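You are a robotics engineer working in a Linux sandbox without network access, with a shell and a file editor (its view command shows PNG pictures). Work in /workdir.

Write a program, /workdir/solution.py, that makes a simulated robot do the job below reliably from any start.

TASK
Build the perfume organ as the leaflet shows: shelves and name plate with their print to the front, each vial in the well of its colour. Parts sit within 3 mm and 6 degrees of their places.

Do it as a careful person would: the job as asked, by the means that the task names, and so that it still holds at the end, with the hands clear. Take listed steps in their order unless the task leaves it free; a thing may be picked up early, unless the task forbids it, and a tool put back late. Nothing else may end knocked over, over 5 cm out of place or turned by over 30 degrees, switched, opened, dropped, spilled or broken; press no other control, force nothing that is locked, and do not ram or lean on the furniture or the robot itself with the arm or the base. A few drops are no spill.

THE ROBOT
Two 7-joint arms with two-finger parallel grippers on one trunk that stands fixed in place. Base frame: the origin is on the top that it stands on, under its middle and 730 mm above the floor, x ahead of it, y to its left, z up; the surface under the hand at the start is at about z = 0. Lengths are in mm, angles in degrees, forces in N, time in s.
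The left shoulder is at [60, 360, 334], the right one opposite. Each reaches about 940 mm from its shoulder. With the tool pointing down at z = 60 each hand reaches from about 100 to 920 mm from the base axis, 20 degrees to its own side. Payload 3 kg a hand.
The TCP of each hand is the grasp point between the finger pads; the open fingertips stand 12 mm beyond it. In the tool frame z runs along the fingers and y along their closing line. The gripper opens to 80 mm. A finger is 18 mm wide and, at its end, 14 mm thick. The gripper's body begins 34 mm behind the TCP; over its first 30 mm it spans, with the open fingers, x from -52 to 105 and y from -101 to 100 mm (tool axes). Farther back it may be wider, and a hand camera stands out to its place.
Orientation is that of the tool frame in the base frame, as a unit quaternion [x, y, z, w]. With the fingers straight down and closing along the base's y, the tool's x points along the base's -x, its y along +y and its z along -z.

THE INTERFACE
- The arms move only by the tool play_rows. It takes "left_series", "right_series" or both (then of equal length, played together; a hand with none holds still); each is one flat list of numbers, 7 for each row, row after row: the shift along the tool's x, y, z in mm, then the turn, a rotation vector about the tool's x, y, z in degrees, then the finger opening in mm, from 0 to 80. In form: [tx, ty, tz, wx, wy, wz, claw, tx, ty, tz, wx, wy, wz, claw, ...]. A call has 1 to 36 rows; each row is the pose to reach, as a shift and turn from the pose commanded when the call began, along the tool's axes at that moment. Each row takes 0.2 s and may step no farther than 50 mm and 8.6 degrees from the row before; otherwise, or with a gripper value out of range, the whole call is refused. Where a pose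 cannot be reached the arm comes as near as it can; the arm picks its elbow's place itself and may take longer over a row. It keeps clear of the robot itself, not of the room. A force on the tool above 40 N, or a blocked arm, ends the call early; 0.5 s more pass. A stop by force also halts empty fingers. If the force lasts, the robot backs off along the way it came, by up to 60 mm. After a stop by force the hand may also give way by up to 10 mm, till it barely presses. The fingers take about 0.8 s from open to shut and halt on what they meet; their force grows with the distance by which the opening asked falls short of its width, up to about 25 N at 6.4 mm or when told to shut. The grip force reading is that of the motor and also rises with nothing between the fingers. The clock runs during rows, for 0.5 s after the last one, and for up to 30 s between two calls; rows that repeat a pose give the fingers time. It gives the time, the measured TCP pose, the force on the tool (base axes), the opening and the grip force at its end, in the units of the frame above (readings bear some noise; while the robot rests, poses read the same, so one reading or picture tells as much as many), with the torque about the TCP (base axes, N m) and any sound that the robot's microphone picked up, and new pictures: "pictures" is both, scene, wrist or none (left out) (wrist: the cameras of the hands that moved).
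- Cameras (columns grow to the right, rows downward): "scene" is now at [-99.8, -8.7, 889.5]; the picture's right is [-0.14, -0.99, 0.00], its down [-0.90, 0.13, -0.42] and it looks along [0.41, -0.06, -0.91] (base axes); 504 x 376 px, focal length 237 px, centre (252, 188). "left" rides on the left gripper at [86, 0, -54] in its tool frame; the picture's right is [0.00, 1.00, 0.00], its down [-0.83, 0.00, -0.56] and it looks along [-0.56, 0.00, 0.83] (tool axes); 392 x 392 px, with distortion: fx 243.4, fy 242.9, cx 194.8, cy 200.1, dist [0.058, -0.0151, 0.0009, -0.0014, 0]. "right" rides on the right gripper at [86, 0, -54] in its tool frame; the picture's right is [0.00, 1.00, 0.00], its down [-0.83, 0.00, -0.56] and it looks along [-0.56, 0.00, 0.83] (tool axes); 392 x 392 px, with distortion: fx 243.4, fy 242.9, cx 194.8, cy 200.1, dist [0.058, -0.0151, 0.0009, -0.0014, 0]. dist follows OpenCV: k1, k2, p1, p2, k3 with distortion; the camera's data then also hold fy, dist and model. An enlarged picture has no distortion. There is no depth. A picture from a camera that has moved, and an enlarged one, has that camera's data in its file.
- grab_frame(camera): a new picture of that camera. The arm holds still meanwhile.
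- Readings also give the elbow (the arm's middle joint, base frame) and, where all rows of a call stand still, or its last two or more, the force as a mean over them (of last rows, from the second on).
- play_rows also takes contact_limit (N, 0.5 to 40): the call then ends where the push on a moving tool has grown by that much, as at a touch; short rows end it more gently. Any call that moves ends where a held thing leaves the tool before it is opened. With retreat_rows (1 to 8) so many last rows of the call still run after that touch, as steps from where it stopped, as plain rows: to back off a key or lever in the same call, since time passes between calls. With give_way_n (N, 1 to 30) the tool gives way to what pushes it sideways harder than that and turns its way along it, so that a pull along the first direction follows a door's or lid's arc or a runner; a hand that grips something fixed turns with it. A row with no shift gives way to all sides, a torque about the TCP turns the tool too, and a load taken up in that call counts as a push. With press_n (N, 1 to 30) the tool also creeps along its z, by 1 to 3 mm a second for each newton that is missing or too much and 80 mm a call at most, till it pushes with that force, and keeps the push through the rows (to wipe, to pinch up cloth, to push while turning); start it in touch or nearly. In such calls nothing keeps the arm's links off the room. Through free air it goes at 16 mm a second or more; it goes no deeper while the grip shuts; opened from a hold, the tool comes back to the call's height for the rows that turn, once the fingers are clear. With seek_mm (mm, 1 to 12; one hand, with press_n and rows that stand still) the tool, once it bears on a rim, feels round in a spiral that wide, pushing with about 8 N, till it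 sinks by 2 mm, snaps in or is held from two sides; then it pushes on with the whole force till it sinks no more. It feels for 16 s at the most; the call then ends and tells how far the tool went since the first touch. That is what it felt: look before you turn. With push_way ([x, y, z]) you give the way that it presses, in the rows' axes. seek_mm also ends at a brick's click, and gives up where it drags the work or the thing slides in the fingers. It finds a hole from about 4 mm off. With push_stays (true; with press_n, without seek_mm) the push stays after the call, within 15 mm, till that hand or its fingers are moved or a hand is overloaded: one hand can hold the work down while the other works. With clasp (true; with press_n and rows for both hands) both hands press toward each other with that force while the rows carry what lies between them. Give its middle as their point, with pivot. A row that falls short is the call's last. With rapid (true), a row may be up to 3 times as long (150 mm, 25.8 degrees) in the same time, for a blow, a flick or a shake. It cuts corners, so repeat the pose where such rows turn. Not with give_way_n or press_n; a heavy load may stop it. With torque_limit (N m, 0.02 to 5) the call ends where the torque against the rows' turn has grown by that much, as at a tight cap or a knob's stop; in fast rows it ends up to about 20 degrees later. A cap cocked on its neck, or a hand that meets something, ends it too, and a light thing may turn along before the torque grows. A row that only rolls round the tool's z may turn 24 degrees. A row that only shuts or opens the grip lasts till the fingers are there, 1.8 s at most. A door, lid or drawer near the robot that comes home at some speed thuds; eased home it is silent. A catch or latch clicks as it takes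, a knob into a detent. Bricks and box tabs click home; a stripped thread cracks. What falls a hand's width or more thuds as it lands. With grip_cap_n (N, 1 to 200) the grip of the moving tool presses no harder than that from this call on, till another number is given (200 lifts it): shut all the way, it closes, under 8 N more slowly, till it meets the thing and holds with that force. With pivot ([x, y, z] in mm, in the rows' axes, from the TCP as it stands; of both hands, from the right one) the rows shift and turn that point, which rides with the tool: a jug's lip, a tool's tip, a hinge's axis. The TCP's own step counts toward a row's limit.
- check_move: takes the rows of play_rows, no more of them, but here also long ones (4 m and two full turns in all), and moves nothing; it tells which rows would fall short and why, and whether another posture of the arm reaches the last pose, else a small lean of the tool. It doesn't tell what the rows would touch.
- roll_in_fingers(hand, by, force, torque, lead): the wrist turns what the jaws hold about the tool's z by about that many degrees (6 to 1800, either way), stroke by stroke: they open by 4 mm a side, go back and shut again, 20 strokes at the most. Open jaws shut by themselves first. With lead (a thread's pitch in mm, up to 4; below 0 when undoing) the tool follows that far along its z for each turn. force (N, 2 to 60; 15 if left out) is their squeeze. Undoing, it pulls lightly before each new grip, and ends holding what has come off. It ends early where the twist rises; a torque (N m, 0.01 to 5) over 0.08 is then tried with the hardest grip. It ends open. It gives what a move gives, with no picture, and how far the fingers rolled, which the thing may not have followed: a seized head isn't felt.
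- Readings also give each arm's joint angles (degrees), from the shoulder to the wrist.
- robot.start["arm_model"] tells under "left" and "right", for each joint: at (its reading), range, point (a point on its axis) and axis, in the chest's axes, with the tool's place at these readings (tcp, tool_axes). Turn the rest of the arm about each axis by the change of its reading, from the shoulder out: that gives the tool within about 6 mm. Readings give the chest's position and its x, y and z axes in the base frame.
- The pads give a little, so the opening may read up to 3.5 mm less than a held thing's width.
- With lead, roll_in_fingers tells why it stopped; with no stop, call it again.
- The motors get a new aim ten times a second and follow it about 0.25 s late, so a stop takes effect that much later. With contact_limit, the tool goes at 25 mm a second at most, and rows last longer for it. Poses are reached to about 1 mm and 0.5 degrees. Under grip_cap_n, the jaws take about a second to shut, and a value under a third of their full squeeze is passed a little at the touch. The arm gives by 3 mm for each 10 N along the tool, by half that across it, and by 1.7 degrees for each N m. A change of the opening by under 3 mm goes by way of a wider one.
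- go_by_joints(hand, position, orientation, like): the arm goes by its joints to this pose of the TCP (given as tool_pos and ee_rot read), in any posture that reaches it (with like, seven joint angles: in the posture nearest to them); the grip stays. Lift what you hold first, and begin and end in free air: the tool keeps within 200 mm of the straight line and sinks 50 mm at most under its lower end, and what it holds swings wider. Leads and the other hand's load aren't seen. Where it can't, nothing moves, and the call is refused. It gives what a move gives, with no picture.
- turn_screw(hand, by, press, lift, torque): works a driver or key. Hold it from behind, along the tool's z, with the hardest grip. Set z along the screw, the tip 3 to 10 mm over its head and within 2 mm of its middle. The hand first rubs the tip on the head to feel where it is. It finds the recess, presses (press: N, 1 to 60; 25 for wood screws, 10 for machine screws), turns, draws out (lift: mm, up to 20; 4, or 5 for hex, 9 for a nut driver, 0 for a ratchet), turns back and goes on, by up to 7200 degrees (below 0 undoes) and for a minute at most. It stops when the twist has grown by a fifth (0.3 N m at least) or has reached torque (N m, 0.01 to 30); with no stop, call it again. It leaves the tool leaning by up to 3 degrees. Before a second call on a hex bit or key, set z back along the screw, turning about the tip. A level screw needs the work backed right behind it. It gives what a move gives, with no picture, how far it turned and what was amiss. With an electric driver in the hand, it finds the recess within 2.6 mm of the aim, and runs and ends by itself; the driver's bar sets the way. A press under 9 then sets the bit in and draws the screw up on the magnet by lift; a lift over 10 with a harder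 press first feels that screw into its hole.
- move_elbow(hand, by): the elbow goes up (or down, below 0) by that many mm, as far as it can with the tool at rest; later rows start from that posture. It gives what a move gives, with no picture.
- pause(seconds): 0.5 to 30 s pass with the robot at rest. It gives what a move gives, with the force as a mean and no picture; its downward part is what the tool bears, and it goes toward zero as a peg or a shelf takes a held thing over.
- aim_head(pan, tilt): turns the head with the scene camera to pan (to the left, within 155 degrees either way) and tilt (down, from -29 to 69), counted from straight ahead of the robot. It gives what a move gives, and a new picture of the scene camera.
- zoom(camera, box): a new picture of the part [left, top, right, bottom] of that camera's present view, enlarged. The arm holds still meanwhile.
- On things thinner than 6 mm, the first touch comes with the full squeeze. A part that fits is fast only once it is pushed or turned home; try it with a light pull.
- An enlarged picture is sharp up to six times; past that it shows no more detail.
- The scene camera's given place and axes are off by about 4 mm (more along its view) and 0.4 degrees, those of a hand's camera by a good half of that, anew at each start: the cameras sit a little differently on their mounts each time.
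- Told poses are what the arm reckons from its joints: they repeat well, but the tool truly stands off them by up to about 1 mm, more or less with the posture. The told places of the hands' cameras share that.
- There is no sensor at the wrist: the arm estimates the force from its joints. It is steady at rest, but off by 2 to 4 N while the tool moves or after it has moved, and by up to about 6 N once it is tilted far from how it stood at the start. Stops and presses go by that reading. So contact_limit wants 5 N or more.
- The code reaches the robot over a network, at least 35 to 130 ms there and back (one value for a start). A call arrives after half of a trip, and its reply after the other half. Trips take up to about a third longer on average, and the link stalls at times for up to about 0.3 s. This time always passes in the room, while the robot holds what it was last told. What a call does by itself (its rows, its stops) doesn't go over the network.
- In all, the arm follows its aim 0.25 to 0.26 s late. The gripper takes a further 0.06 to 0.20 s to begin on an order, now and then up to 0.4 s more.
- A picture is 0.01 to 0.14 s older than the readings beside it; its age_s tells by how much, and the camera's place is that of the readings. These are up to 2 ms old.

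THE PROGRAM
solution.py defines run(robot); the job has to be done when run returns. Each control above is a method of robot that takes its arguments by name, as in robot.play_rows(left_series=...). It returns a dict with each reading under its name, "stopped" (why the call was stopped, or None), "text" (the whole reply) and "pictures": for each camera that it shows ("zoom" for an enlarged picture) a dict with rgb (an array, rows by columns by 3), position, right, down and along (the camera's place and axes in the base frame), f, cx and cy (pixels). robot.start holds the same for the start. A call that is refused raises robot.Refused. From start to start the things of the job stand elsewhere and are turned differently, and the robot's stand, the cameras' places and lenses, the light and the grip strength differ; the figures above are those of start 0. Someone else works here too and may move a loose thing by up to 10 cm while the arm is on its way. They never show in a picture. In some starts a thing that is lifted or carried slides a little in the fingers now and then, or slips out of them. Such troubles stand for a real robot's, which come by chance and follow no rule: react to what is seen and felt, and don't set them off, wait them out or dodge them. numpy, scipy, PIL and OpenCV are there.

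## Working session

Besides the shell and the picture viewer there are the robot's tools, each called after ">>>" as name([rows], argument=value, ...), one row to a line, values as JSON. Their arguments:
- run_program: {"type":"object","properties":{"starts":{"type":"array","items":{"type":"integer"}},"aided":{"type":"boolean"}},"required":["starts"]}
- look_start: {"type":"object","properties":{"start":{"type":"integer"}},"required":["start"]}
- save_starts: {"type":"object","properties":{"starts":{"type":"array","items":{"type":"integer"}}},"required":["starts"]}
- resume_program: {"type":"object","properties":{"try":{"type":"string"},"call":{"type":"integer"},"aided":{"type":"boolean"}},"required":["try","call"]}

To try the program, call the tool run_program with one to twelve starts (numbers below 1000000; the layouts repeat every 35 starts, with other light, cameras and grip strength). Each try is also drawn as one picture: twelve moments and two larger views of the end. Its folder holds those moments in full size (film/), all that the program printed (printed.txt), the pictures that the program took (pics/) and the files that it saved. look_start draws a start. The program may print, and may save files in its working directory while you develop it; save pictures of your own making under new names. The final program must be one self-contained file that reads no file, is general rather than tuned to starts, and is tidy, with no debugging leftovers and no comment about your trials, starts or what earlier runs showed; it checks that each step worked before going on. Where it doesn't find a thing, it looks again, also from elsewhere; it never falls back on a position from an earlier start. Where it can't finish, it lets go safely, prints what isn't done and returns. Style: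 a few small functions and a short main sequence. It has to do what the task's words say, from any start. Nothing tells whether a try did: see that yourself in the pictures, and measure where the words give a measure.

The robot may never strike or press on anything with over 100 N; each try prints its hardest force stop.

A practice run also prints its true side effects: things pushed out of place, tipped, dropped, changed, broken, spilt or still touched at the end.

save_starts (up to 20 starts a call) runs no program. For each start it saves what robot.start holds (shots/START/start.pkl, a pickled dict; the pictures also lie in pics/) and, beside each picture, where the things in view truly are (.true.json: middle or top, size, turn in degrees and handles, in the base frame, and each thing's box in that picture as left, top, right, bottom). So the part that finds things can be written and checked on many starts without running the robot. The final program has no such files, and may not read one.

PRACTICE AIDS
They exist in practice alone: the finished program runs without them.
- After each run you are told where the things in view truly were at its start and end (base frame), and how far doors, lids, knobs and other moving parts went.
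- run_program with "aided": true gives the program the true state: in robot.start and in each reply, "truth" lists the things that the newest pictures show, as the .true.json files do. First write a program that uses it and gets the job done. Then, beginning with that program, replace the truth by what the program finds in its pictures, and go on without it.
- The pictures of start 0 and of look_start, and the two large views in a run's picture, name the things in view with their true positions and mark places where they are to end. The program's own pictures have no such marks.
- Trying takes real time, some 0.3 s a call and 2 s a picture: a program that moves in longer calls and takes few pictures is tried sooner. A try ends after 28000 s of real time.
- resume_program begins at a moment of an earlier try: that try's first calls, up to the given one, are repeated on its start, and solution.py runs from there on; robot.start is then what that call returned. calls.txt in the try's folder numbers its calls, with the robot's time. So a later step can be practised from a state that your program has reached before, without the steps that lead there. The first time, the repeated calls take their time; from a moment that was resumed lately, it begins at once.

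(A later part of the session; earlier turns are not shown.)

View /workdir/dev/m.png

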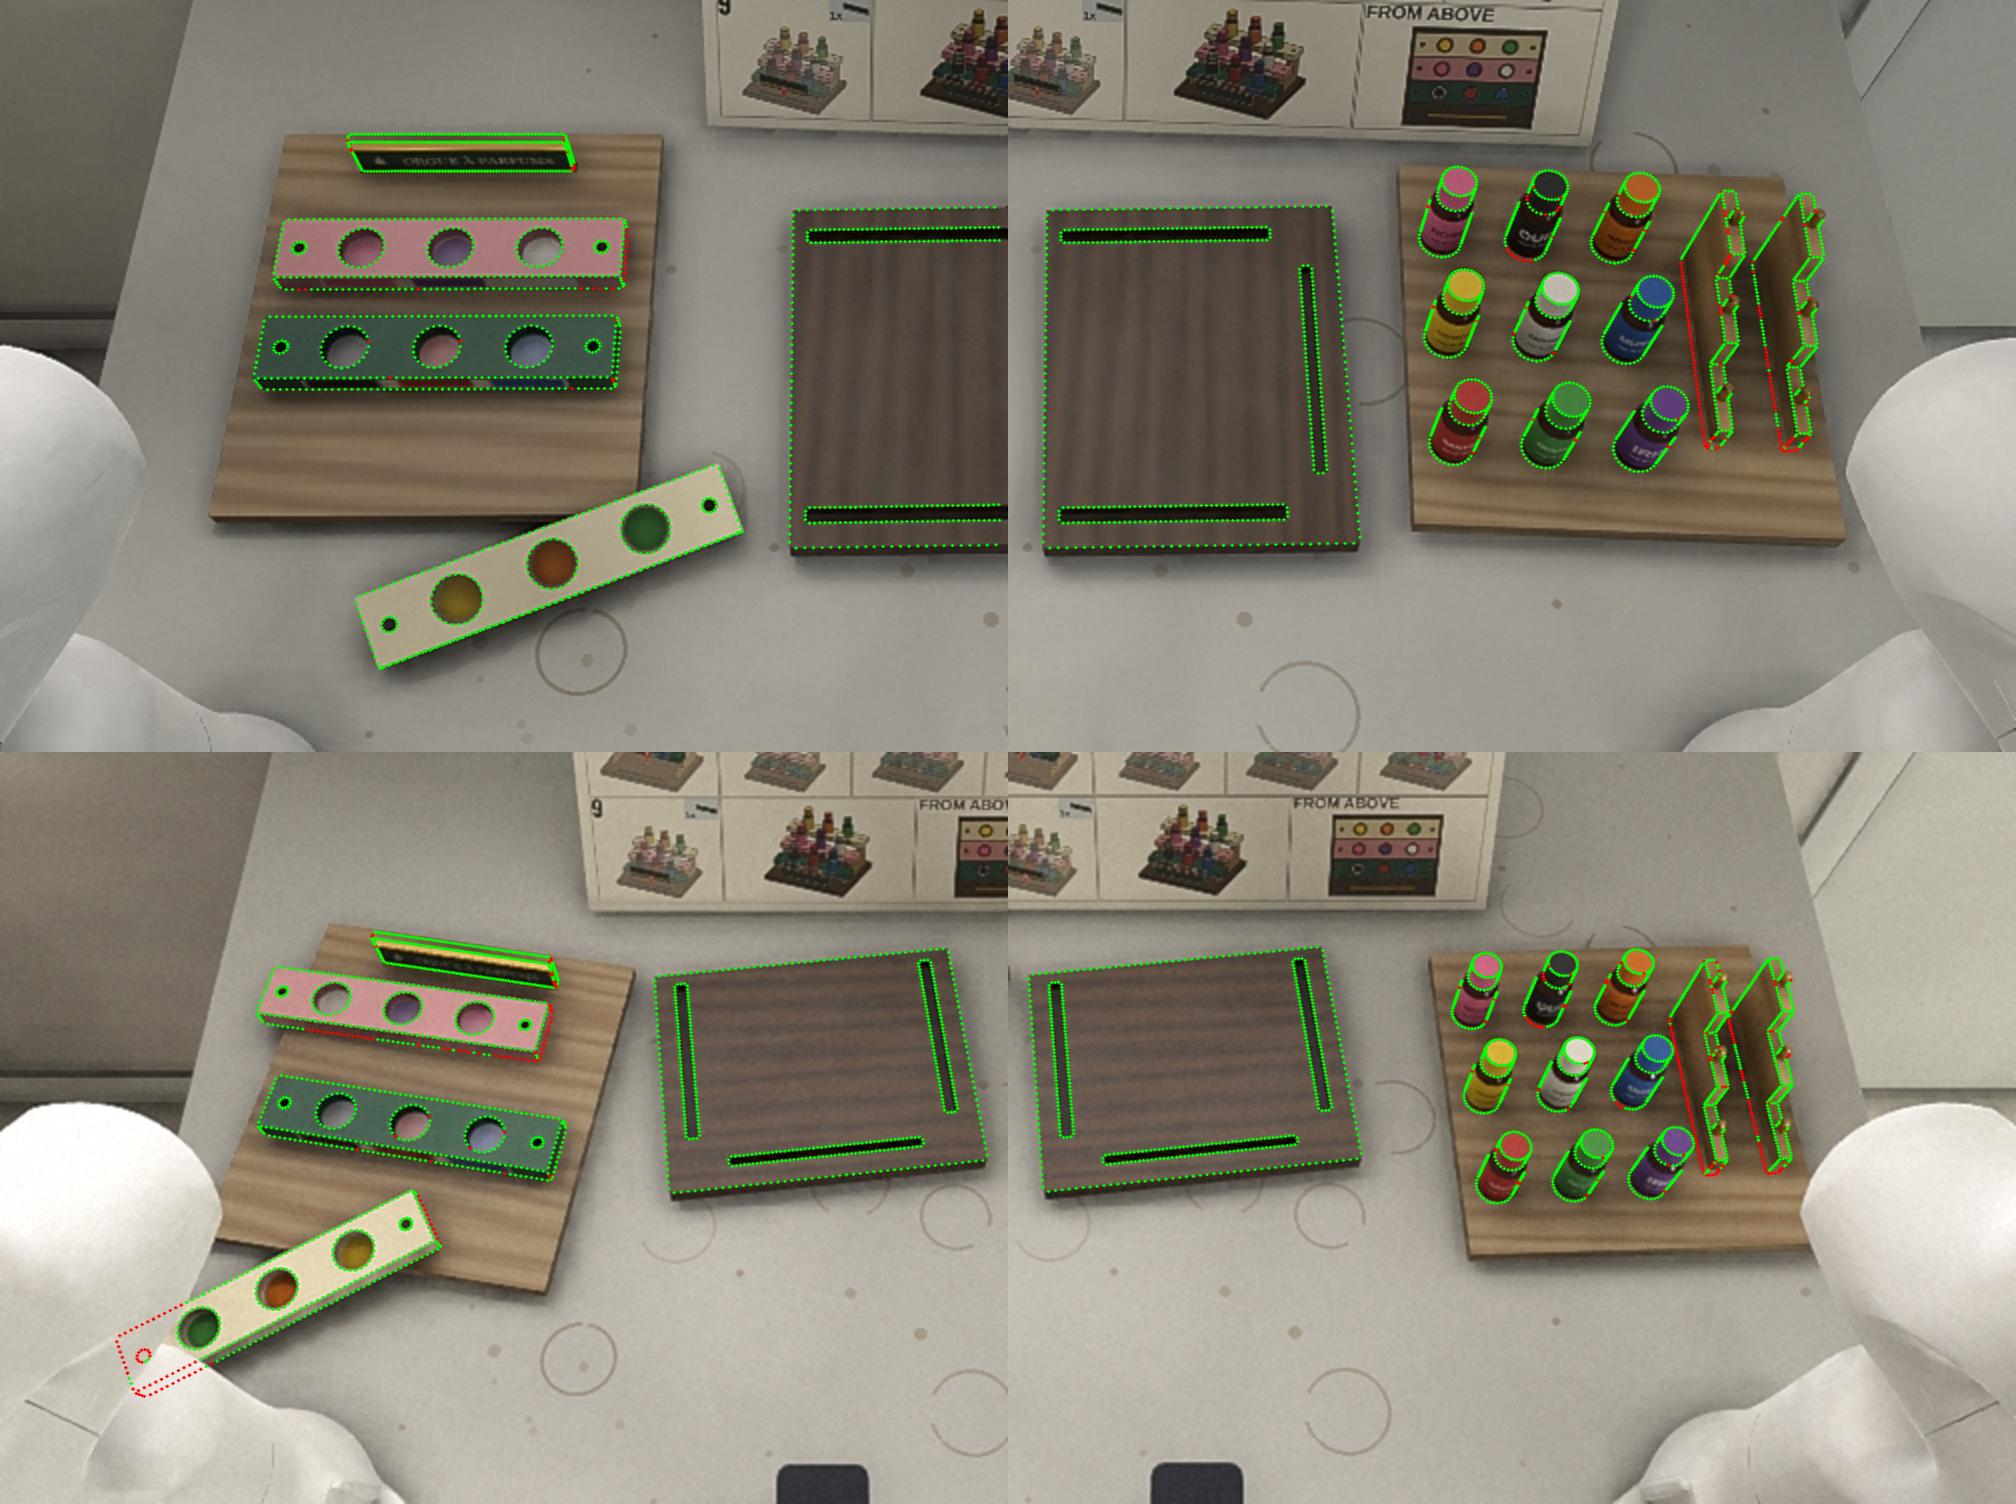

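```bash
cd /workdir && ls -la . src dev runs shots | head -100 && cat src/a_geometry.py src/b_kit.py src/c_fit.py
```

```text
.:
total 40
drwxr-xr-x  8 agent agent 4096 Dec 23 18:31 .
drwxr-xr-x 22 root  root  4096 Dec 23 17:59 ..
drwxr-xr-x  2 agent agent 4096 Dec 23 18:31 dev
drwxr-xr-x  2 agent agent 4096 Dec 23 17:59 pics
drwxr-xr-x 20 agent agent 4096 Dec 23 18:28 runs
drwxr-xr-x 22 agent agent 4096 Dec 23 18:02 shots
-rw-r--r--  1 agent agent 4795 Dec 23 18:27 solution.py
drwxr-xr-x  2 agent agent 4096 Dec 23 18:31 src
drwxr-xr-x  3 agent agent 4096 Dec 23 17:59 start0

dev:
total 5248
drwxr-xr-x 2 agent agent    4096 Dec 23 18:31 .
drwxr-xr-x 8 agent agent    4096 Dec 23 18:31 ..
-rw-r--r-- 1 agent agent    1662 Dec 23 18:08 base.py
-rw-r--r-- 1 agent agent    1285 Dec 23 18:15 kin.py
-rw-r--r-- 1 agent agent    1196 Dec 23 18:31 lib.py
-rw-r--r-- 1 agent agent 3389750 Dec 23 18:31 m.png
-rw-r--r-- 1 agent agent 1943751 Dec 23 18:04 m2.png
-rw-r--r-- 1 agent agent     577 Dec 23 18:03 mont.py
-rw-r--r-- 1 agent agent    1978 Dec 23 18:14 rect.py
-rw-r--r-- 1 agent agent     597 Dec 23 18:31 t1.py
-rw-r--r-- 1 agent agent     913 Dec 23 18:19 x.py

runs:
total 80
drwxr-xr-x 20 agent agent 4096 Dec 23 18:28 .
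drwxr-xr-x  8 agent agent 4096 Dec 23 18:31 ..
drwxr-xr-x  3 agent agent 4096 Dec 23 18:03 002_start1
drwxr-xr-x  4 agent agent 4096 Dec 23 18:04 003_start0
drwxr-xr-x  4 agent agent 4096 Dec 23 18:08 004_start0
drwxr-xr-x  4 agent agent 4096 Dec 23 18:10 005_start0
drwxr-xr-x  4 agent agent 4096 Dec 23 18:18 006_start0
drwxr-xr-x  4 agent agent 4096 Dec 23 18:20 007_start0
drwxr-xr-x  4 agent agent 4096 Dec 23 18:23 008_start0
drwxr-xr-x  4 agent agent 4096 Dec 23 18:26 009_start0
drwxr-xr-x  4 agent agent 4096 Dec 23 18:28 010_start10
drwxr-xr-x  4 agent agent 4096 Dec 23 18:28 010_start12
drwxr-xr-x  4 agent agent 4096 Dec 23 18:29 010_start14
drwxr-xr-x  4 agent agent 4096 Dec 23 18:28 010_start15
drwxr-xr-x  4 agent agent 4096 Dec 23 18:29 010_start19
drwxr-xr-x  4 agent agent 4096 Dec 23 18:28 010_start3
drwxr-xr-x  4 agent agent 4096 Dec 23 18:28 010_start4
drwxr-xr-x  4 agent agent 4096 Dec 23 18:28 010_start5
drwxr-xr-x  4 agent agent 4096 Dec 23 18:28 010_start6
drwxr-xr-x  4 agent agent 4096 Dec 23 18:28 010_start8

shots:
total 88
drwxr-xr-x 22 agent agent 4096 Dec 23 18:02 .
drwxr-xr-x  8 agent agent 4096 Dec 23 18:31 ..
drwxr-xr-x  3 agent agent 4096 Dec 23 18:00 0
drwxr-xr-x  3 agent agent 4096 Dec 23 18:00 1
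drwxr-xr-x  3 agent agent 4096 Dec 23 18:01 10
drwxr-xr-x  3 agent agent 4096 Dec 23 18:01 11
drwxr-xr-x  3 agent agent 4096 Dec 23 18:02 12
drwxr-xr-x  3 agent agent 4096 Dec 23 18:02 13
drwxr-xr-x  3 agent agent 4096 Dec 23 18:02 14
drwxr-xr-x  3 agent agent 4096 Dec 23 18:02 15
drwxr-xr-x  3 agent agent 4096 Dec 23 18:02 16
drwxr-xr-x  3 agent agent 4096 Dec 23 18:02 17
drwxr-xr-x  3 agent agent 4096 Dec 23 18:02 18
drwxr-xr-x  3 agent agent 4096 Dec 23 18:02 19
drwxr-xr-x  3 agent agent 4096 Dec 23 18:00 2
drwxr-xr-x  3 agent agent 4096 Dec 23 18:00 3
drwxr-xr-x  3 agent agent 4096 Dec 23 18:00 4
drwxr-xr-x  3 agent agent 4096 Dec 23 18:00 5
drwxr-xr-x  3 agent agent 4096 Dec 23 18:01 6
drwxr-xr-x  3 agent agent 4096 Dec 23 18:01 7
drwxr-xr-x  3 agent agent 4096 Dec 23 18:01 8
drwxr-xr-x  3 agent agent 4096 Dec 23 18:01 9

src:
total 28
drwxr-xr-x 2 agent agent 4096 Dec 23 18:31 .
drwxr-xr-x 8 agent agent 4096 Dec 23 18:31 ..
-rw-r--r-- 1 agent agent 4330 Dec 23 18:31 a_geometry.py
-rw-r--r-- 1 agent agent 1915 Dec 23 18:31 b_kit.py
-rw-r--r-- 1 agent agent 6305 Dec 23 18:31 c_fit.py
"""Builds the perfume organ in the order of its leaflet.

Every part is a small solid model. It is found in the head camera's pictures by colour and outline, fitted
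to the edges in a hand camera's pictures, carried to its place, and looked at again once it is let go.
Poses are 4 x 4 matrices; lengths are in mm and angles in degrees.
"""
import itertools
from dataclasses import dataclass

import cv2
import numpy as np
from scipy.ndimage import gaussian_filter1d, maximum_filter1d
from scipy.spatial.transform import Rotation


# ---------------------------------------------------------------- poses

def shift(x=0.0, y=0.0, z=0.0):
    pose = np.eye(4)
    pose[:3, 3] = x, y, z
    return pose


def turn(x=0.0, y=0.0, z=0.0):
    pose = np.eye(4)
    pose[:3, :3] = Rotation.from_rotvec([x, y, z], degrees=True).as_matrix()
    return pose


def step(six):
    return shift(*six[:3]) @ turn(*six[3:])


def inv(pose):
    return np.linalg.inv(pose)


def between(a, b):
    """The shift and rotation vector that lead from pose a to pose b, in a's axes."""
    d = inv(a) @ b
    return np.r_[d[:3, 3], Rotation.from_matrix(d[:3, :3]).as_rotvec(degrees=True)]


def carry(pose, points):
    return points @ pose[:3, :3].T + pose[:3, 3]


def norm(v):
    return np.linalg.norm(v, axis=-1)


def unit(v):
    return v / np.maximum(norm(v), 1e-9)[..., None]


def heading(pose):
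    return np.degrees(np.arctan2(pose[1, 0], pose[0, 0]))


# ---------------------------------------------------------------- solids

def line(a, b, pitch=3.0):
    """Edge samples along a line: rows of point and direction."""
    a, b = np.array(a, float), np.array(b, float)
    n = max(2, int(norm(b - a) / pitch))
    share = (np.arange(n)[:, None] + 0.75) / (n + 0.5)
    return np.hstack([a + share * (b - a), np.tile(unit(b - a), (n, 1))])


def loop(corners, pitch=3.0):
    return np.vstack([line(a, b, pitch) for a, b in zip(corners, np.roll(corners, -1, 0))])


def rectangle(x, y, z, half_x, half_y):
    return np.array([[x + i * half_x, y + j * half_y, z] for i, j in ((-1, -1), (1, -1), (1, 1), (-1, 1))])


def prism(corners, along, pitch=3.0):
    corners = np.array(corners, float)
    return np.vstack([loop(corners, pitch), loop(corners + along, pitch)]
                     + [line(c, c + along, pitch) for c in corners])


def circle(x, y, z, radius, n=24):
    a = np.arange(n) * 2 * np.pi / n
    c, s, o = np.cos(a), np.sin(a), np.zeros(n)
    return np.c_[x + radius * c, y + radius * s, z + o, -s, c, o]


class Shape:
    """Boxes (x0, x1, y0, y1, z0, z1) and upright rods (x, y, radius, z0, z1), with the edges that show on
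    them and spots (point, normal, colour, weight) that tell their colours."""

    def __init__(self, boxes=(), rods=(), edges=(), spots=()):
        self.boxes = np.array(boxes, float).reshape(-1, 3, 2)
        self.rods = np.array(rods, float).reshape(-1, 5)
        self.edges = np.vstack([np.zeros((0, 6)), *edges])
        self.spots = spots
        around = [[[x - r, x + r], [y - r, y + r], [z0, z1]] for x, y, r, z0, z1 in self.rods]
        self.blocks = np.vstack([self.boxes, np.reshape(around, (-1, 3, 2))])
        self.corners = np.array([c for b in self.blocks for c in itertools.product(*b)])
        self.middle = (self.corners.min(0) + self.corners.max(0)) / 2

    def distance(self, points):
        """How far points lie outside the solid; below zero inside."""
        x, y, z = np.moveaxis(points, -1, 0)
        d = np.full(x.shape, np.inf)
        for (x0, x1), (y0, y1), (z0, z1) in self.boxes:
            d = np.minimum(d, np.max([x0 - x, x - x1, y0 - y, y - y1, z0 - z, z - z1], 0))
        for x0, y0, r, z0, z1 in self.rods:
            d = np.minimum(d, np.max([np.hypot(x - x0, y - y0) - r, z0 - z, z - z1], 0))
        return d

    def outline(self, eye):
        """The edges, with the flanks of the rods as they show from the eye."""
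        flanks = []
        for x, y, r, z0, z1 in self.rods:
            way = np.arctan2(eye[1] - y, eye[0] - x)
            half = np.arccos(min(1.0, r / np.hypot(eye[0] - x, eye[1] - y)))
            for a in (way - half, way + half):
                foot = x + r * np.cos(a), y + r * np.sin(a)
                flanks.append(line((*foot, z0 + 1), (*foot, z1 - 1), 2.0))
        return np.vstack([self.edges, *flanks])


# ---------------------------------------------------------------- the kit
# A part's frame: the origin under its middle, x to the right as seen from the front, y to the back, z up.

BASE_TOP, SLOT_FLOOR, SIDE_X, SIDE_Y, PLATE_Y = 16.0, 6.0, 95.0, 16.0, -72.0
STEP_Y, STEP_Z, PEG = (44.0, 0.0, -44.0), (82.0, 54.0, 26.0), 14.0
SHELF_TOP, WELL_X, WELL_FLOOR = 16.0, (-56.0, 0.0, 56.0), 5.0
VIAL_TOP, PLATE_TOP = 68.0, 34.0
LEAFLET = {"cream": ("yellow", "orange", "green"), "rose": ("pink", "purple", "white"),
           "teal": ("black", "red", "blue")}
UP, FRONT = (0, 0, 1), (0, -1, 0)


def base_shape():
    slots = [rectangle(x, SIDE_Y, BASE_TOP, 4.8, 66.8) for x in (-SIDE_X, SIDE_X)]
    slots.append(rectangle(0, PLATE_Y, BASE_TOP, 70.8, 3.8))
    return Shape(boxes=[(-115, 115, -92, 92, 0, BASE_TOP)],
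                 edges=[loop(rectangle(0, 0, BASE_TOP, 115, 92), 5.0), *map(loop, slots)])


def side_shape():
    profile = [(-4, -66, 0), (-4, 66, 0)] + [(-4, y + d, z) for y, z in zip(STEP_Y, STEP_Z) for d in (22, -22)]
    edges = prism(profile, (8, 0, 0), 2.5)
    return Shape(boxes=[(-4, 4, y - 22, 66, 0, z) for y, z in zip(STEP_Y, STEP_Z)],
                 rods=[(0, y, 3.5, z, z + PEG - 2.5) for y, z in zip(STEP_Y, STEP_Z)], edges=[edges])


def shelf_shape(colour):
    rims = [circle(x, 0, SHELF_TOP, 14.3) for x in WELL_X] + [circle(x, 0, SHELF_TOP, 4.3, 12) for x in (-95, 95)]
    return Shape(boxes=[(-108, 108, -21, 21, 0, SHELF_TOP)],
                 edges=[prism(rectangle(0, 0, 0, 108, 21), (0, 0, SHELF_TOP), 4.0), *rims])


def vial_shape(colour):
    return Shape(rods=[(0, 0, 13.5, 0, 42), (0, 0, 10.5, 51, VIAL_TOP)],
                 edges=[circle(0, 0, VIAL_TOP, 10.5, 32), circle(0, 0, 0, 13.5, 32), circle(0, 0, 51, 10.5)])


def plate_shape():
    return Shape(boxes=[(-70, 70, -3, 3, 0, PLATE_TOP)], edges=[prism(rectangle(0, 0, 0, 70, 3), (0, 0, PLATE_TOP), 2.0)])


# ---------------------------------------------------------------- fitting a solid to the edges in pictures

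class View:
    """A picture without distortion and the pose of its camera (x right, y down, z along)."""

    def __init__(self, picture):
        self.rgb = picture["rgb"].astype(np.float32)
        self.f, self.centre = picture["f"], np.array([picture["cx"], picture["cy"]])
        self.size = np.array(self.rgb.shape[1::-1])
        self.pose = shift(*picture["position"])
        self.pose[:3, :3] = Rotation.from_matrix(np.array([picture[k] for k in ("right", "down", "along")]).T).as_matrix()

    @property
    def eye(self):
        return self.pose[:3, 3]

    def pixels(self, points):
        p = (points - self.eye) @ self.pose[:3, :3]
        return self.f * p[..., :2] / np.maximum(p[..., 2:], 1.0) + self.centre

    def shows(self, pixels, margin=3):
        return ((pixels > margin) & (pixels < self.size - margin)).all(-1)

    def colours(self, pixels):
        at = (pixels - 0.5).astype(np.float32).reshape(len(pixels), -1, 2)
        return cv2.remap(self.rgb, at, None, cv2.INTER_LINEAR, borderMode=cv2.BORDER_REPLICATE).reshape(*pixels.shape[:-1], 3)


def in_sight(points, eye, solids):
    """Which points no solid (shape, pose) hides from the eye."""
    rays = points[:, None] + unit(eye - points)[:, None] * np.r_[1.2, 2.5:20:2.5, 20:220:4.0][:, None]
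    seen = np.ones(len(points), bool)
    for shape, pose in solids:
        local = carry(inv(pose), rays)
        near = ((local > shape.corners.min(0)) & (local < shape.corners.max(0))).all(-1)
        near &= norm(rays - points[:, None]) < norm(eye - points)[:, None] - 25
        seen[np.nonzero(near)[0][shape.distance(local[near]) < -0.05]] = False
    return seen


class Scan:
    """The contrast across each edge sample of a solid, and how the samples move with its pose."""

    def __init__(self, shape, pose, view, solids, reach_mm):
        outline = shape.outline(carry(inv(pose), view.eye))
        points = carry(pose, outline[:, :3])
        keep = view.shows(view.pixels(points))
        keep[keep] = in_sight(points[keep], view.eye, [(shape, pose), *solids])
        self.local, points, ways = outline[keep, :3], points[keep], outline[keep, 3:] @ pose[:3, :3].T
        self.view, self.at = view, view.pixels(points)
        along = unit(view.pixels(points + 0.1 * ways) - self.at)
        self.across = along[:, ::-1] * [1, -1]
        self.scale = view.f / norm(carry(pose, shape.middle) - view.eye)
        self.reach = int(np.clip(reach_mm * self.scale, 5, 90))
        nudges = [step(1e-2 * e) for e in np.eye(6)]
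        about = shift(*shape.middle)
        self.slopes = np.array([self.moved(pose @ about @ n @ inv(about)) for n in nudges]).T * 1e2
        self.contrast = np.zeros((0, 2 * self.reach + 1))
        if keep.any():
            offsets = np.arange(-self.reach, self.reach + 1)[:, None, None] * self.across[:, None, None]
            strip = view.colours(self.at[:, None, None] + offsets + np.arange(-2, 3)[:, None] * along[:, None, None])
            change = norm(gaussian_filter1d(strip.mean(2), 1.0, axis=1, order=1))
            self.change = change
            self.contrast = change / (change + 1.5 + 0.03 * gaussian_filter1d(strip.mean((2, 3)), 2.0, axis=1))

    def moved(self, pose):
        return ((self.view.pixels(carry(pose, self.local)) - self.at) * self.across).sum(1)

    def agreement(self, sixes, blur):
        """The summed contrast under the samples for each of many small steps of the pose."""
        spread = gaussian_filter1d(maximum_filter1d(self.contrast, 2 * int(blur) + 1, axis=1), max(blur, 0.5), axis=1)
        index = np.clip(np.rint(sixes @ self.slopes.T).astype(int) + self.reach, 0, 2 * self.reach)
        return spread[np.arange(len(spread)), index].sum(1)

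    def nearest_edges(self):
        """Offset (px) and contrast of the best edge close to each sample."""
        c, rows = self.change, np.arange(len(self.change))
        peak = (c[:, 1:-1] >= c[:, :-2]) & (c[:, 1:-1] > c[:, 2:])
        offsets = np.arange(1 - self.reach, self.reach)
        k = np.argmax(peak * self.contrast[:, 1:-1] / (1 + (offsets / 3.0) ** 2), 1) + 1
        a, b, d = c[rows, k - 1], c[rows, k], c[rows, k + 1]
        return k - self.reach + 0.5 * (a - d) / np.minimum(a - 2 * b + d, -1e-6), self.contrast[rows, k] * peak[rows, k - 1]


def fit(shape, guess, views, doubt, solids=()):
    """The pose near the guess at which the solid's edges lie on those in the views, and the share of them that do.
    doubt is the covariance of the guess, in the solid's axes about its middle."""
    about = shift(*shape.middle)
    rng = np.random.default_rng(0)
    sigma = np.sqrt(np.diag(doubt))
    reach = 2.5 * (sigma[:3].max() + np.radians(sigma[3:].max()) * norm(shape.corners - shape.middle).max())
    scans = [s for s in (Scan(shape, guess, v, solids, reach) for v in views) if len(s.at)]
    if sum(len(s.at) for s in scans) < 12:
        return guess, 0.0
    trust = np.linalg.inv(doubt)
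    six, cloud = np.zeros(6), doubt * 1.5
    for _ in range(7):
        sixes = np.vstack([six, rng.multivariate_normal(six, cloud, 1500)])
        blurs = [0.25 * np.sqrt(np.mean((s.slopes @ cloud * s.slopes).sum(1))) for s in scans]
        score = sum(s.agreement(sixes, b) for s, b in zip(scans, blurs)) - 0.5 * (sixes @ trust * sixes).sum(1)
        best = sixes[np.argsort(-score)[:40]]
        six, cloud = best[:10].mean(0), np.cov(best.T) + cloud * 0.02
    for tolerance in (2.5, 1.5, 1.0):
        pose = guess @ about @ step(six) @ inv(about)
        scans = [s for s in (Scan(shape, pose, v, solids, 0) for v in views) if len(s.at)]
        if not scans:
            return guess, 0.0
        slopes = np.vstack([s.slopes for s in scans])
        offsets, contrast = np.hstack([s.nearest_edges() for s in scans])
        change = np.zeros(6)
        for _ in range(8):
            miss = offsets - slopes @ change
            weight = contrast ** 2 / (1 + (miss / tolerance) ** 2) ** 2
            change = np.linalg.solve(slopes.T * weight @ slopes + trust, slopes.T * weight @ offsets - trust @ six)
        six = six + change
    return guess @ about @ step(six) @ inv(about), float(np.mean((np.abs(miss) < 1.3) & (contrast > 0.3)))
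```

```bash
cd /workdir && for f in dev/lib.py dev/rect.py dev/mont.py dev/base.py dev/kin.py dev/x.py solution.py; do echo "=== $f"; cat $f; done
```

```text
=== dev/lib.py
import glob,pickle,sys,time
for f in sorted(glob.glob('/workdir/src/*.py')): exec(compile(open(f).read(),f,'exec'))
sys.path.insert(0,'/workdir/dev')
from rect import tile
np.set_printoptions(suppress=True,precision=2,linewidth=170)
def draw(view,items,solids=(),k=2,gain=1.0):
    im=cv2.resize(np.clip(view.rgb*gain,0,255).astype(np.uint8),None,fx=k,fy=k,interpolation=cv2.INTER_CUBIC)
    for shape,pose in items:
        s=Scan(shape,pose,view,[x for x in list(items)+list(solids) if x[1] is not pose],0)
        if not len(s.at): continue
        o,c=s.nearest_edges()
        for p,oo,cc in zip(s.at,o,c):
            cv2.circle(im,tuple(np.rint((p*k-.5)*4).astype(int)),4,(0,255,0) if abs(oo)<1.3 and cc>.3 else (255,0,0),-1,cv2.LINE_AA,2)
    return im
NAMES={'cream':'cream','pink':'rose','green':'teal'}
def true_pose(t):
    n=t['name']; h=t['size'][2]
    return shift(*t['centre'])@turn(z=t['yaw'])@shift(z=-h/2)
def true_shape(t):
    n=t['name']
    if 'base' in n: return base_shape()
    if 'side' in n: return side_shape()
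    if 'shelf' in n: return shelf_shape(NAMES[n.split()[0]])
    if 'vial' in n: return vial_shape(n.split()[0])
    if 'plate' in n: return plate_shape()
=== dev/rect.py
import numpy as np, cv2
def project(p,P):
    d=np.asarray(P,float)-p['position']; z=d@np.asarray(p['along'])
    x=(d@np.asarray(p['right']))/z; y=(d@np.asarray(p['down']))/z
    if 'dist' in p:
        k1,k2,p1,p2,k3=p['dist']; r=x*x+y*y; s=1+k1*r+k2*r*r
        x,y=x*s+2*p1*x*y+p2*(r+2*x*x), y*s+p1*(r+2*y*y)+2*p2*x*y
    return np.stack([p['cx']+p['f']*x,p['cy']+p.get('fy',p['f'])*y],-1)
def rect(p,o,a,b,ra,rb,s=4,grid=10,gain=1.0):
    A,B=np.meshgrid(np.arange(ra[0],ra[1],1/s),np.arange(rb[1],rb[0],-1/s))
    P=np.asarray(o,float)+A[...,None]*np.asarray(a,float)+B[...,None]*np.asarray(b,float)
    uv=project(p,P).astype(np.float32)-0.5
    im=cv2.remap(p['rgb'],uv[...,0],uv[...,1],cv2.INTER_CUBIC)
    im=np.clip(im*gain,0,255).astype(np.uint8)
    if grid:
        ov=im.copy()
        for g in range(int(np.ceil(ra[0]/grid))*grid,int(ra[1])+1,grid):
            x=int(round((g-ra[0])*s)); cv2.line(ov,(x,0),(x,9999),(0,255,255),1)
        for g in range(int(np.ceil(rb[0]/grid))*grid,int(rb[1])+1,grid):
            y=int(round((rb[1]-g)*s)); cv2.line(ov,(0,y),(9999,y),(0,255,255),1)
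        im=cv2.addWeighted(ov,.3,im,.7,0)
        for g in range(int(np.ceil(ra[0]/grid))*grid,int(ra[1])+1,grid):
            cv2.putText(im,str(g),(int((g-ra[0])*s)-8,10),0,.35,(255,0,0),1)
        for g in range(int(np.ceil(rb[0]/grid))*grid,int(rb[1])+1,grid):
            cv2.putText(im,str(g),(0,int((rb[1]-g)*s)+3),0,.35,(255,0,0),1)
    return im
def tile(ims,cols,out):
    h=max(i.shape[0] for i in ims); w=max(i.shape[1] for i in ims); rows=-(-len(ims)//cols)
    M=np.zeros((rows*h,cols*w,3),np.uint8)
    for k,i in enumerate(ims):
        if i.ndim==2: i=np.dstack([i]*3)
        M[k//cols*h:k//cols*h+i.shape[0],k%cols*w:k%cols*w+i.shape[1]]=i
    cv2.imwrite(out,M[...,::-1])
import json
def load(f):
    p={k:(np.array(v) if isinstance(v,list) else v) for k,v in json.load(open(f+'.json')).items()}
    p['rgb']=cv2.imread(f+'.png')[...,::-1].copy(); return p
=== dev/mont.py
import sys
from PIL import Image
def mont(files,out,cols,scale=1,crop=None):
    ims=[Image.open(f).convert('RGB') for f in files]
    if crop: ims=[i.crop(crop) for i in ims]
    w=int(max(i.width for i in ims)*scale);h=int(max(i.height for i in ims)*scale)
    rows=(len(ims)+cols-1)//cols
    M=Image.new('RGB',(w*cols,h*rows))
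    for k,i in enumerate(ims):
        M.paste(i.resize((int(i.width*scale),int(i.height*scale)),Image.LANCZOS),(k%cols*w,k//cols*h))
    M.save(out)
if __name__=='__main__':
    mont(sys.argv[4:],sys.argv[1],int(sys.argv[2]),float(sys.argv[3]))
=== dev/base.py
import numpy as np, pickle, cv2
from scipy.spatial.transform import Rotation as R
def down(yaw=0,tx=0,ty=0):
    return R.from_euler('z',yaw,degrees=True)*R.from_quat([0,1,0,0])*R.from_euler('xy',[tx,ty],degrees=True)
class Arm:
    def __init__(s,robot,name):
        s.r=robot; s.n=name; s.take(robot.start); s.g=80
    def take(s,d):
        s.d=d; s.p=np.array(d[s.n+'_tool_pos']); s.R=R.from_quat(d[s.n+'_ee_rot']); s.gap=d[s.n+'_finger_gap']; s.f=np.array(d[s.n+'_ft_force']); s.q=d[s.n+'_joint angles']
    def go(s,p=None,rot=None,g=None,step=40,hold=1,**kw):
        p=s.p if p is None else np.array(p,float); rot=s.R if rot is None else rot
        if g is not None: s.g=g
        while True:
            t=s.R.inv().apply(p-s.p); w=np.degrees((s.R.inv()*rot).as_rotvec())
            n=max(1,int(np.ceil(max(np.linalg.norm(t)/step,np.linalg.norm(w)/8))))
            m=min(n,34)
            rows=[[*(t*k/n),*(w*k/n),s.g] for k in range(1,m+1)]
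            rows+=rows[-1:]*hold
            s.take(s.r.play_rows(**{s.n+'_series':[float(x) for r in rows for x in r]},**kw))
            if m==n or s.d['stopped']: break
        print(s.n,'->',np.round(p,1),'at',s.p,'gap',s.gap,'f',s.f,'q',s.q,s.d['stopped'] or '')
        return s.d
def proj(p,P):
    d=np.array(P,float)-p['position']; z=d@p['along']
    return np.array([p['cx']+p['f']*(d@p['right'])/z, p['cy']+p['f']*(d@p['down'])/z])
def zoom_at(robot,cam,view,P,half):
    u,v=proj(view,P); H,W=view['rgb'].shape[:2]
    hx=half; hy=half*H/W
    u=np.clip(u,hx,W-hx); v=np.clip(v,hy,H-hy)
    return robot.zoom(camera=cam,box=[float(u-hx),float(v-hy),float(u+hx),float(v+hy)])['pictures']['zoom']
=== dev/kin.py
import numpy as np, pickle
from scipy.spatial.transform import Rotation as R
class Chain:
    def __init__(s,start,hand):
        m=start['arm_model'][hand]
        s.at=np.radians(m['at']); s.lo,s.hi=np.radians(m['range']).T
        s.pt=np.array(m['point'])+start['chest position']; s.ax=np.array(m['axis']); s.ax/=np.linalg.norm(s.ax,axis=1)[:,None]
        s.tcp=np.array(m['tcp'])+start['chest position']; s.rot=np.array(m['tool_axes']).T
    def fk(s,q):
        Q=R.from_rotvec(s.ax*(q-s.at)[:,None]).as_matrix()
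        M=np.eye(3); t=np.zeros(3); P=[];A=[]
        for k in range(7):
            P.append(M@s.pt[k]+t); A.append(M@s.ax[k])
            t=t+M@(s.pt[k]-Q[k]@s.pt[k]); M=M@Q[k]
        return M@s.tcp+t, M@s.rot, np.array(P),np.array(A)
    def ik(s,p,M,q,it=60):
        for i in range(it):
            t,N,P,A=s.fk(q)
            e=np.r_[(p-t)/300,R.from_matrix(M@N.T).as_rotvec()]
            J=np.vstack([np.cross(A,t-P).T/300,A.T])
            Ji=J.T@np.linalg.inv(J@J.T+1e-4*np.eye(6))
            g=0.02*(1/np.maximum(s.hi-q,.05)**2-1/np.maximum(q-s.lo,.05)**2)+np.array([0,0,.1,0,.2,0,0])*q
            d=Ji@e-(np.eye(7)-Ji@J)@np.clip(g,-.3,.3)*(i<it-8)
            q=np.clip(q+d*min(1,.5/np.abs(d).max()),s.lo,s.hi)
        return q,np.linalg.norm(e)*300
=== dev/x.py
def setup(robot):
    global A,C
    A={h:Arm(robot,h) for h in('left','right')}; C={h:Chain(robot.start,h) for h in A}
def best(h,p,rot):
    c=C[h]; out=[]
    az=np.arctan2(p[1]-c.pt[0,1],p[0]-c.pt[0,0])*c.ax[0,2]
    for q7 in(-150,60):
        q,e=c.ik(np.array(p,float),rot.as_matrix(),np.r_[az,np.radians([10,0,130,0,40,q7])])
        if e<1: out.append((np.degrees(np.minimum(q-c.lo,c.hi-q).min()),np.degrees(q)))
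    return max(out,key=lambda o:o[0])[1]
def jump(h,p,rot):
    q=best(h,p,rot); robot=A[h].r
    try:
        d=robot.go_by_joints(hand=h,position=[float(x) for x in p],orientation=list(rot.as_quat()),like=list(q))
        A[h].take(d); print(h,p,np.round(q),'->',d['clock'],A[h].p,A[h].q,d['stopped']); return True
    except robot.Refused as e: print(h,p,'refused',e)
def brief(d): return '\n'.join(l for l in d['text'].split('\n') if not l.startswith(('left_','right_','chest','head')))
=== solution.py
import numpy as np, pickle, cv2
from scipy.spatial.transform import Rotation as R
def down(yaw=0,tx=0,ty=0):
    return R.from_euler('z',yaw,degrees=True)*R.from_quat([0,1,0,0])*R.from_euler('xy',[tx,ty],degrees=True)
class Arm:
    def __init__(s,robot,name):
        s.r=robot; s.n=name; s.take(robot.start); s.g=80
    def take(s,d):
        s.d=d; s.p=np.array(d[s.n+'_tool_pos']); s.R=R.from_quat(d[s.n+'_ee_rot']); s.gap=d[s.n+'_finger_gap']; s.f=np.array(d[s.n+'_ft_force']); s.q=d[s.n+'_joint angles']
    def go(s,p=None,rot=None,g=None,step=40,hold=1,**kw):
        p=s.p if p is None else np.array(p,float); rot=s.R if rot is None else rot
        if g is not None: s.g=g
        while True:
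            t=s.R.inv().apply(p-s.p); w=np.degrees((s.R.inv()*rot).as_rotvec())
            n=max(1,int(np.ceil(max(np.linalg.norm(t)/step,np.linalg.norm(w)/8))))
            m=min(n,34)
            rows=[[*(t*k/n),*(w*k/n),s.g] for k in range(1,m+1)]
            rows+=rows[-1:]*hold
            s.take(s.r.play_rows(**{s.n+'_series':[float(x) for r in rows for x in r]},**kw))
            if m==n or s.d['stopped']: break
        print(s.n,'->',np.round(p,1),'at',s.p,'gap',s.gap,'f',s.f,'q',s.q,s.d['stopped'] or '')
        return s.d
def proj(p,P):
    d=np.array(P,float)-p['position']; z=d@p['along']
    return np.array([p['cx']+p['f']*(d@p['right'])/z, p['cy']+p['f']*(d@p['down'])/z])
def zoom_at(robot,cam,view,P,half):
    u,v=proj(view,P); H,W=view['rgb'].shape[:2]
    hx=half; hy=half*H/W
    u=np.clip(u,hx,W-hx); v=np.clip(v,hy,H-hy)
    return robot.zoom(camera=cam,box=[float(u-hx),float(v-hy),float(u+hx),float(v+hy)])['pictures']['zoom']
import numpy as np, pickle
from scipy.spatial.transform import Rotation as R
class Chain:
    def __init__(s,start,hand):
        m=start['arm_model'][hand]
        s.at=np.radians(m['at']); s.lo,s.hi=np.radians(m['range']).T
        s.pt=np.array(m['point'])+start['chest position']; s.ax=np.array(m['axis']); s.ax/=np.linalg.norm(s.ax,axis=1)[:,None]
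        s.tcp=np.array(m['tcp'])+start['chest position']; s.rot=np.array(m['tool_axes']).T
    def fk(s,q):
        Q=R.from_rotvec(s.ax*(q-s.at)[:,None]).as_matrix()
        M=np.eye(3); t=np.zeros(3); P=[];A=[]
        for k in range(7):
            P.append(M@s.pt[k]+t); A.append(M@s.ax[k])
            t=t+M@(s.pt[k]-Q[k]@s.pt[k]); M=M@Q[k]
        return M@s.tcp+t, M@s.rot, np.array(P),np.array(A)
    def ik(s,p,M,q,it=60):
        for i in range(it):
            t,N,P,A=s.fk(q)
            e=np.r_[(p-t)/300,R.from_matrix(M@N.T).as_rotvec()]
            J=np.vstack([np.cross(A,t-P).T/300,A.T])
            Ji=J.T@np.linalg.inv(J@J.T+1e-4*np.eye(6))
            g=0.02*(1/np.maximum(s.hi-q,.05)**2-1/np.maximum(q-s.lo,.05)**2)+np.array([0,0,.1,0,.2,0,0])*q
            d=Ji@e-(np.eye(7)-Ji@J)@np.clip(g,-.3,.3)*(i<it-8)
            q=np.clip(q+d*min(1,.5/np.abs(d).max()),s.lo,s.hi)
        return q,np.linalg.norm(e)*300
def setup(robot):
    global A,C
    A={h:Arm(robot,h) for h in('left','right')}; C={h:Chain(robot.start,h) for h in A}
def best(h,p,rot):
    c=C[h]; out=[]
    az=np.arctan2(p[1]-c.pt[0,1],p[0]-c.pt[0,0])*c.ax[0,2]
    for q7 in(-150,60):
        q,e=c.ik(np.array(p,float),rot.as_matrix(),np.r_[az,np.radians([10,0,130,0,40,q7])])
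        if e<1: out.append((np.degrees(np.minimum(q-c.lo,c.hi-q).min()),np.degrees(q)))
    return max(out,key=lambda o:o[0])[1]
def jump(h,p,rot):
    q=best(h,p,rot); robot=A[h].r
    try:
        d=robot.go_by_joints(hand=h,position=[float(x) for x in p],orientation=list(rot.as_quat()),like=list(q))
        A[h].take(d); print(h,p,np.round(q),'->',d['clock'],A[h].p,A[h].q,d['stopped']); return True
    except robot.Refused as e: print(h,p,'refused',e)
def brief(d): return '\n'.join(l for l in d['text'].split('\n') if not l.startswith(('left_','right_','chest','head')))
import builtins
def run(robot):
    global print
    print=lambda *a,**k: None
    setup(robot); S={'truth':robot.start['truth']}
    for h,s in(('left',1),('right',-1)):
        jump(h,[220,800*s,420],down(60*s))
    S['scene']=robot.aim_head(pan=0,tilt=63)['pictures']['scene']
    v=S['scene']
    S['survey']=[zoom_at(robot,'scene',v,[330,y,20],80) for y in(230,-230)]
    b=[t for t in S['truth'] if t['name']=='organ base'][0]
    for h,s in(('left',1),('right',-1))[:1]:
        a=A[h]
        jump(h,[400,300*s,330],down(0))
        jump(h,[b['centre'][0]+10,b['centre'][1],170],down(0))
        S[h]=[]
        for g in(76,16):
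            d=a.go(g=g,hold=3,pictures='wrist')
            S[h].append(dict(d['pictures'][h],tcp=a.p,quat=a.R.as_quat(),gap=a.gap))
        S[h].append(dict(robot.zoom(camera=h,box=[115,232,275,392])['pictures']['zoom'],tcp=a.p,quat=a.R.as_quat(),gap=a.gap))
    pickle.dump(S,open('S.pkl','wb'))
```

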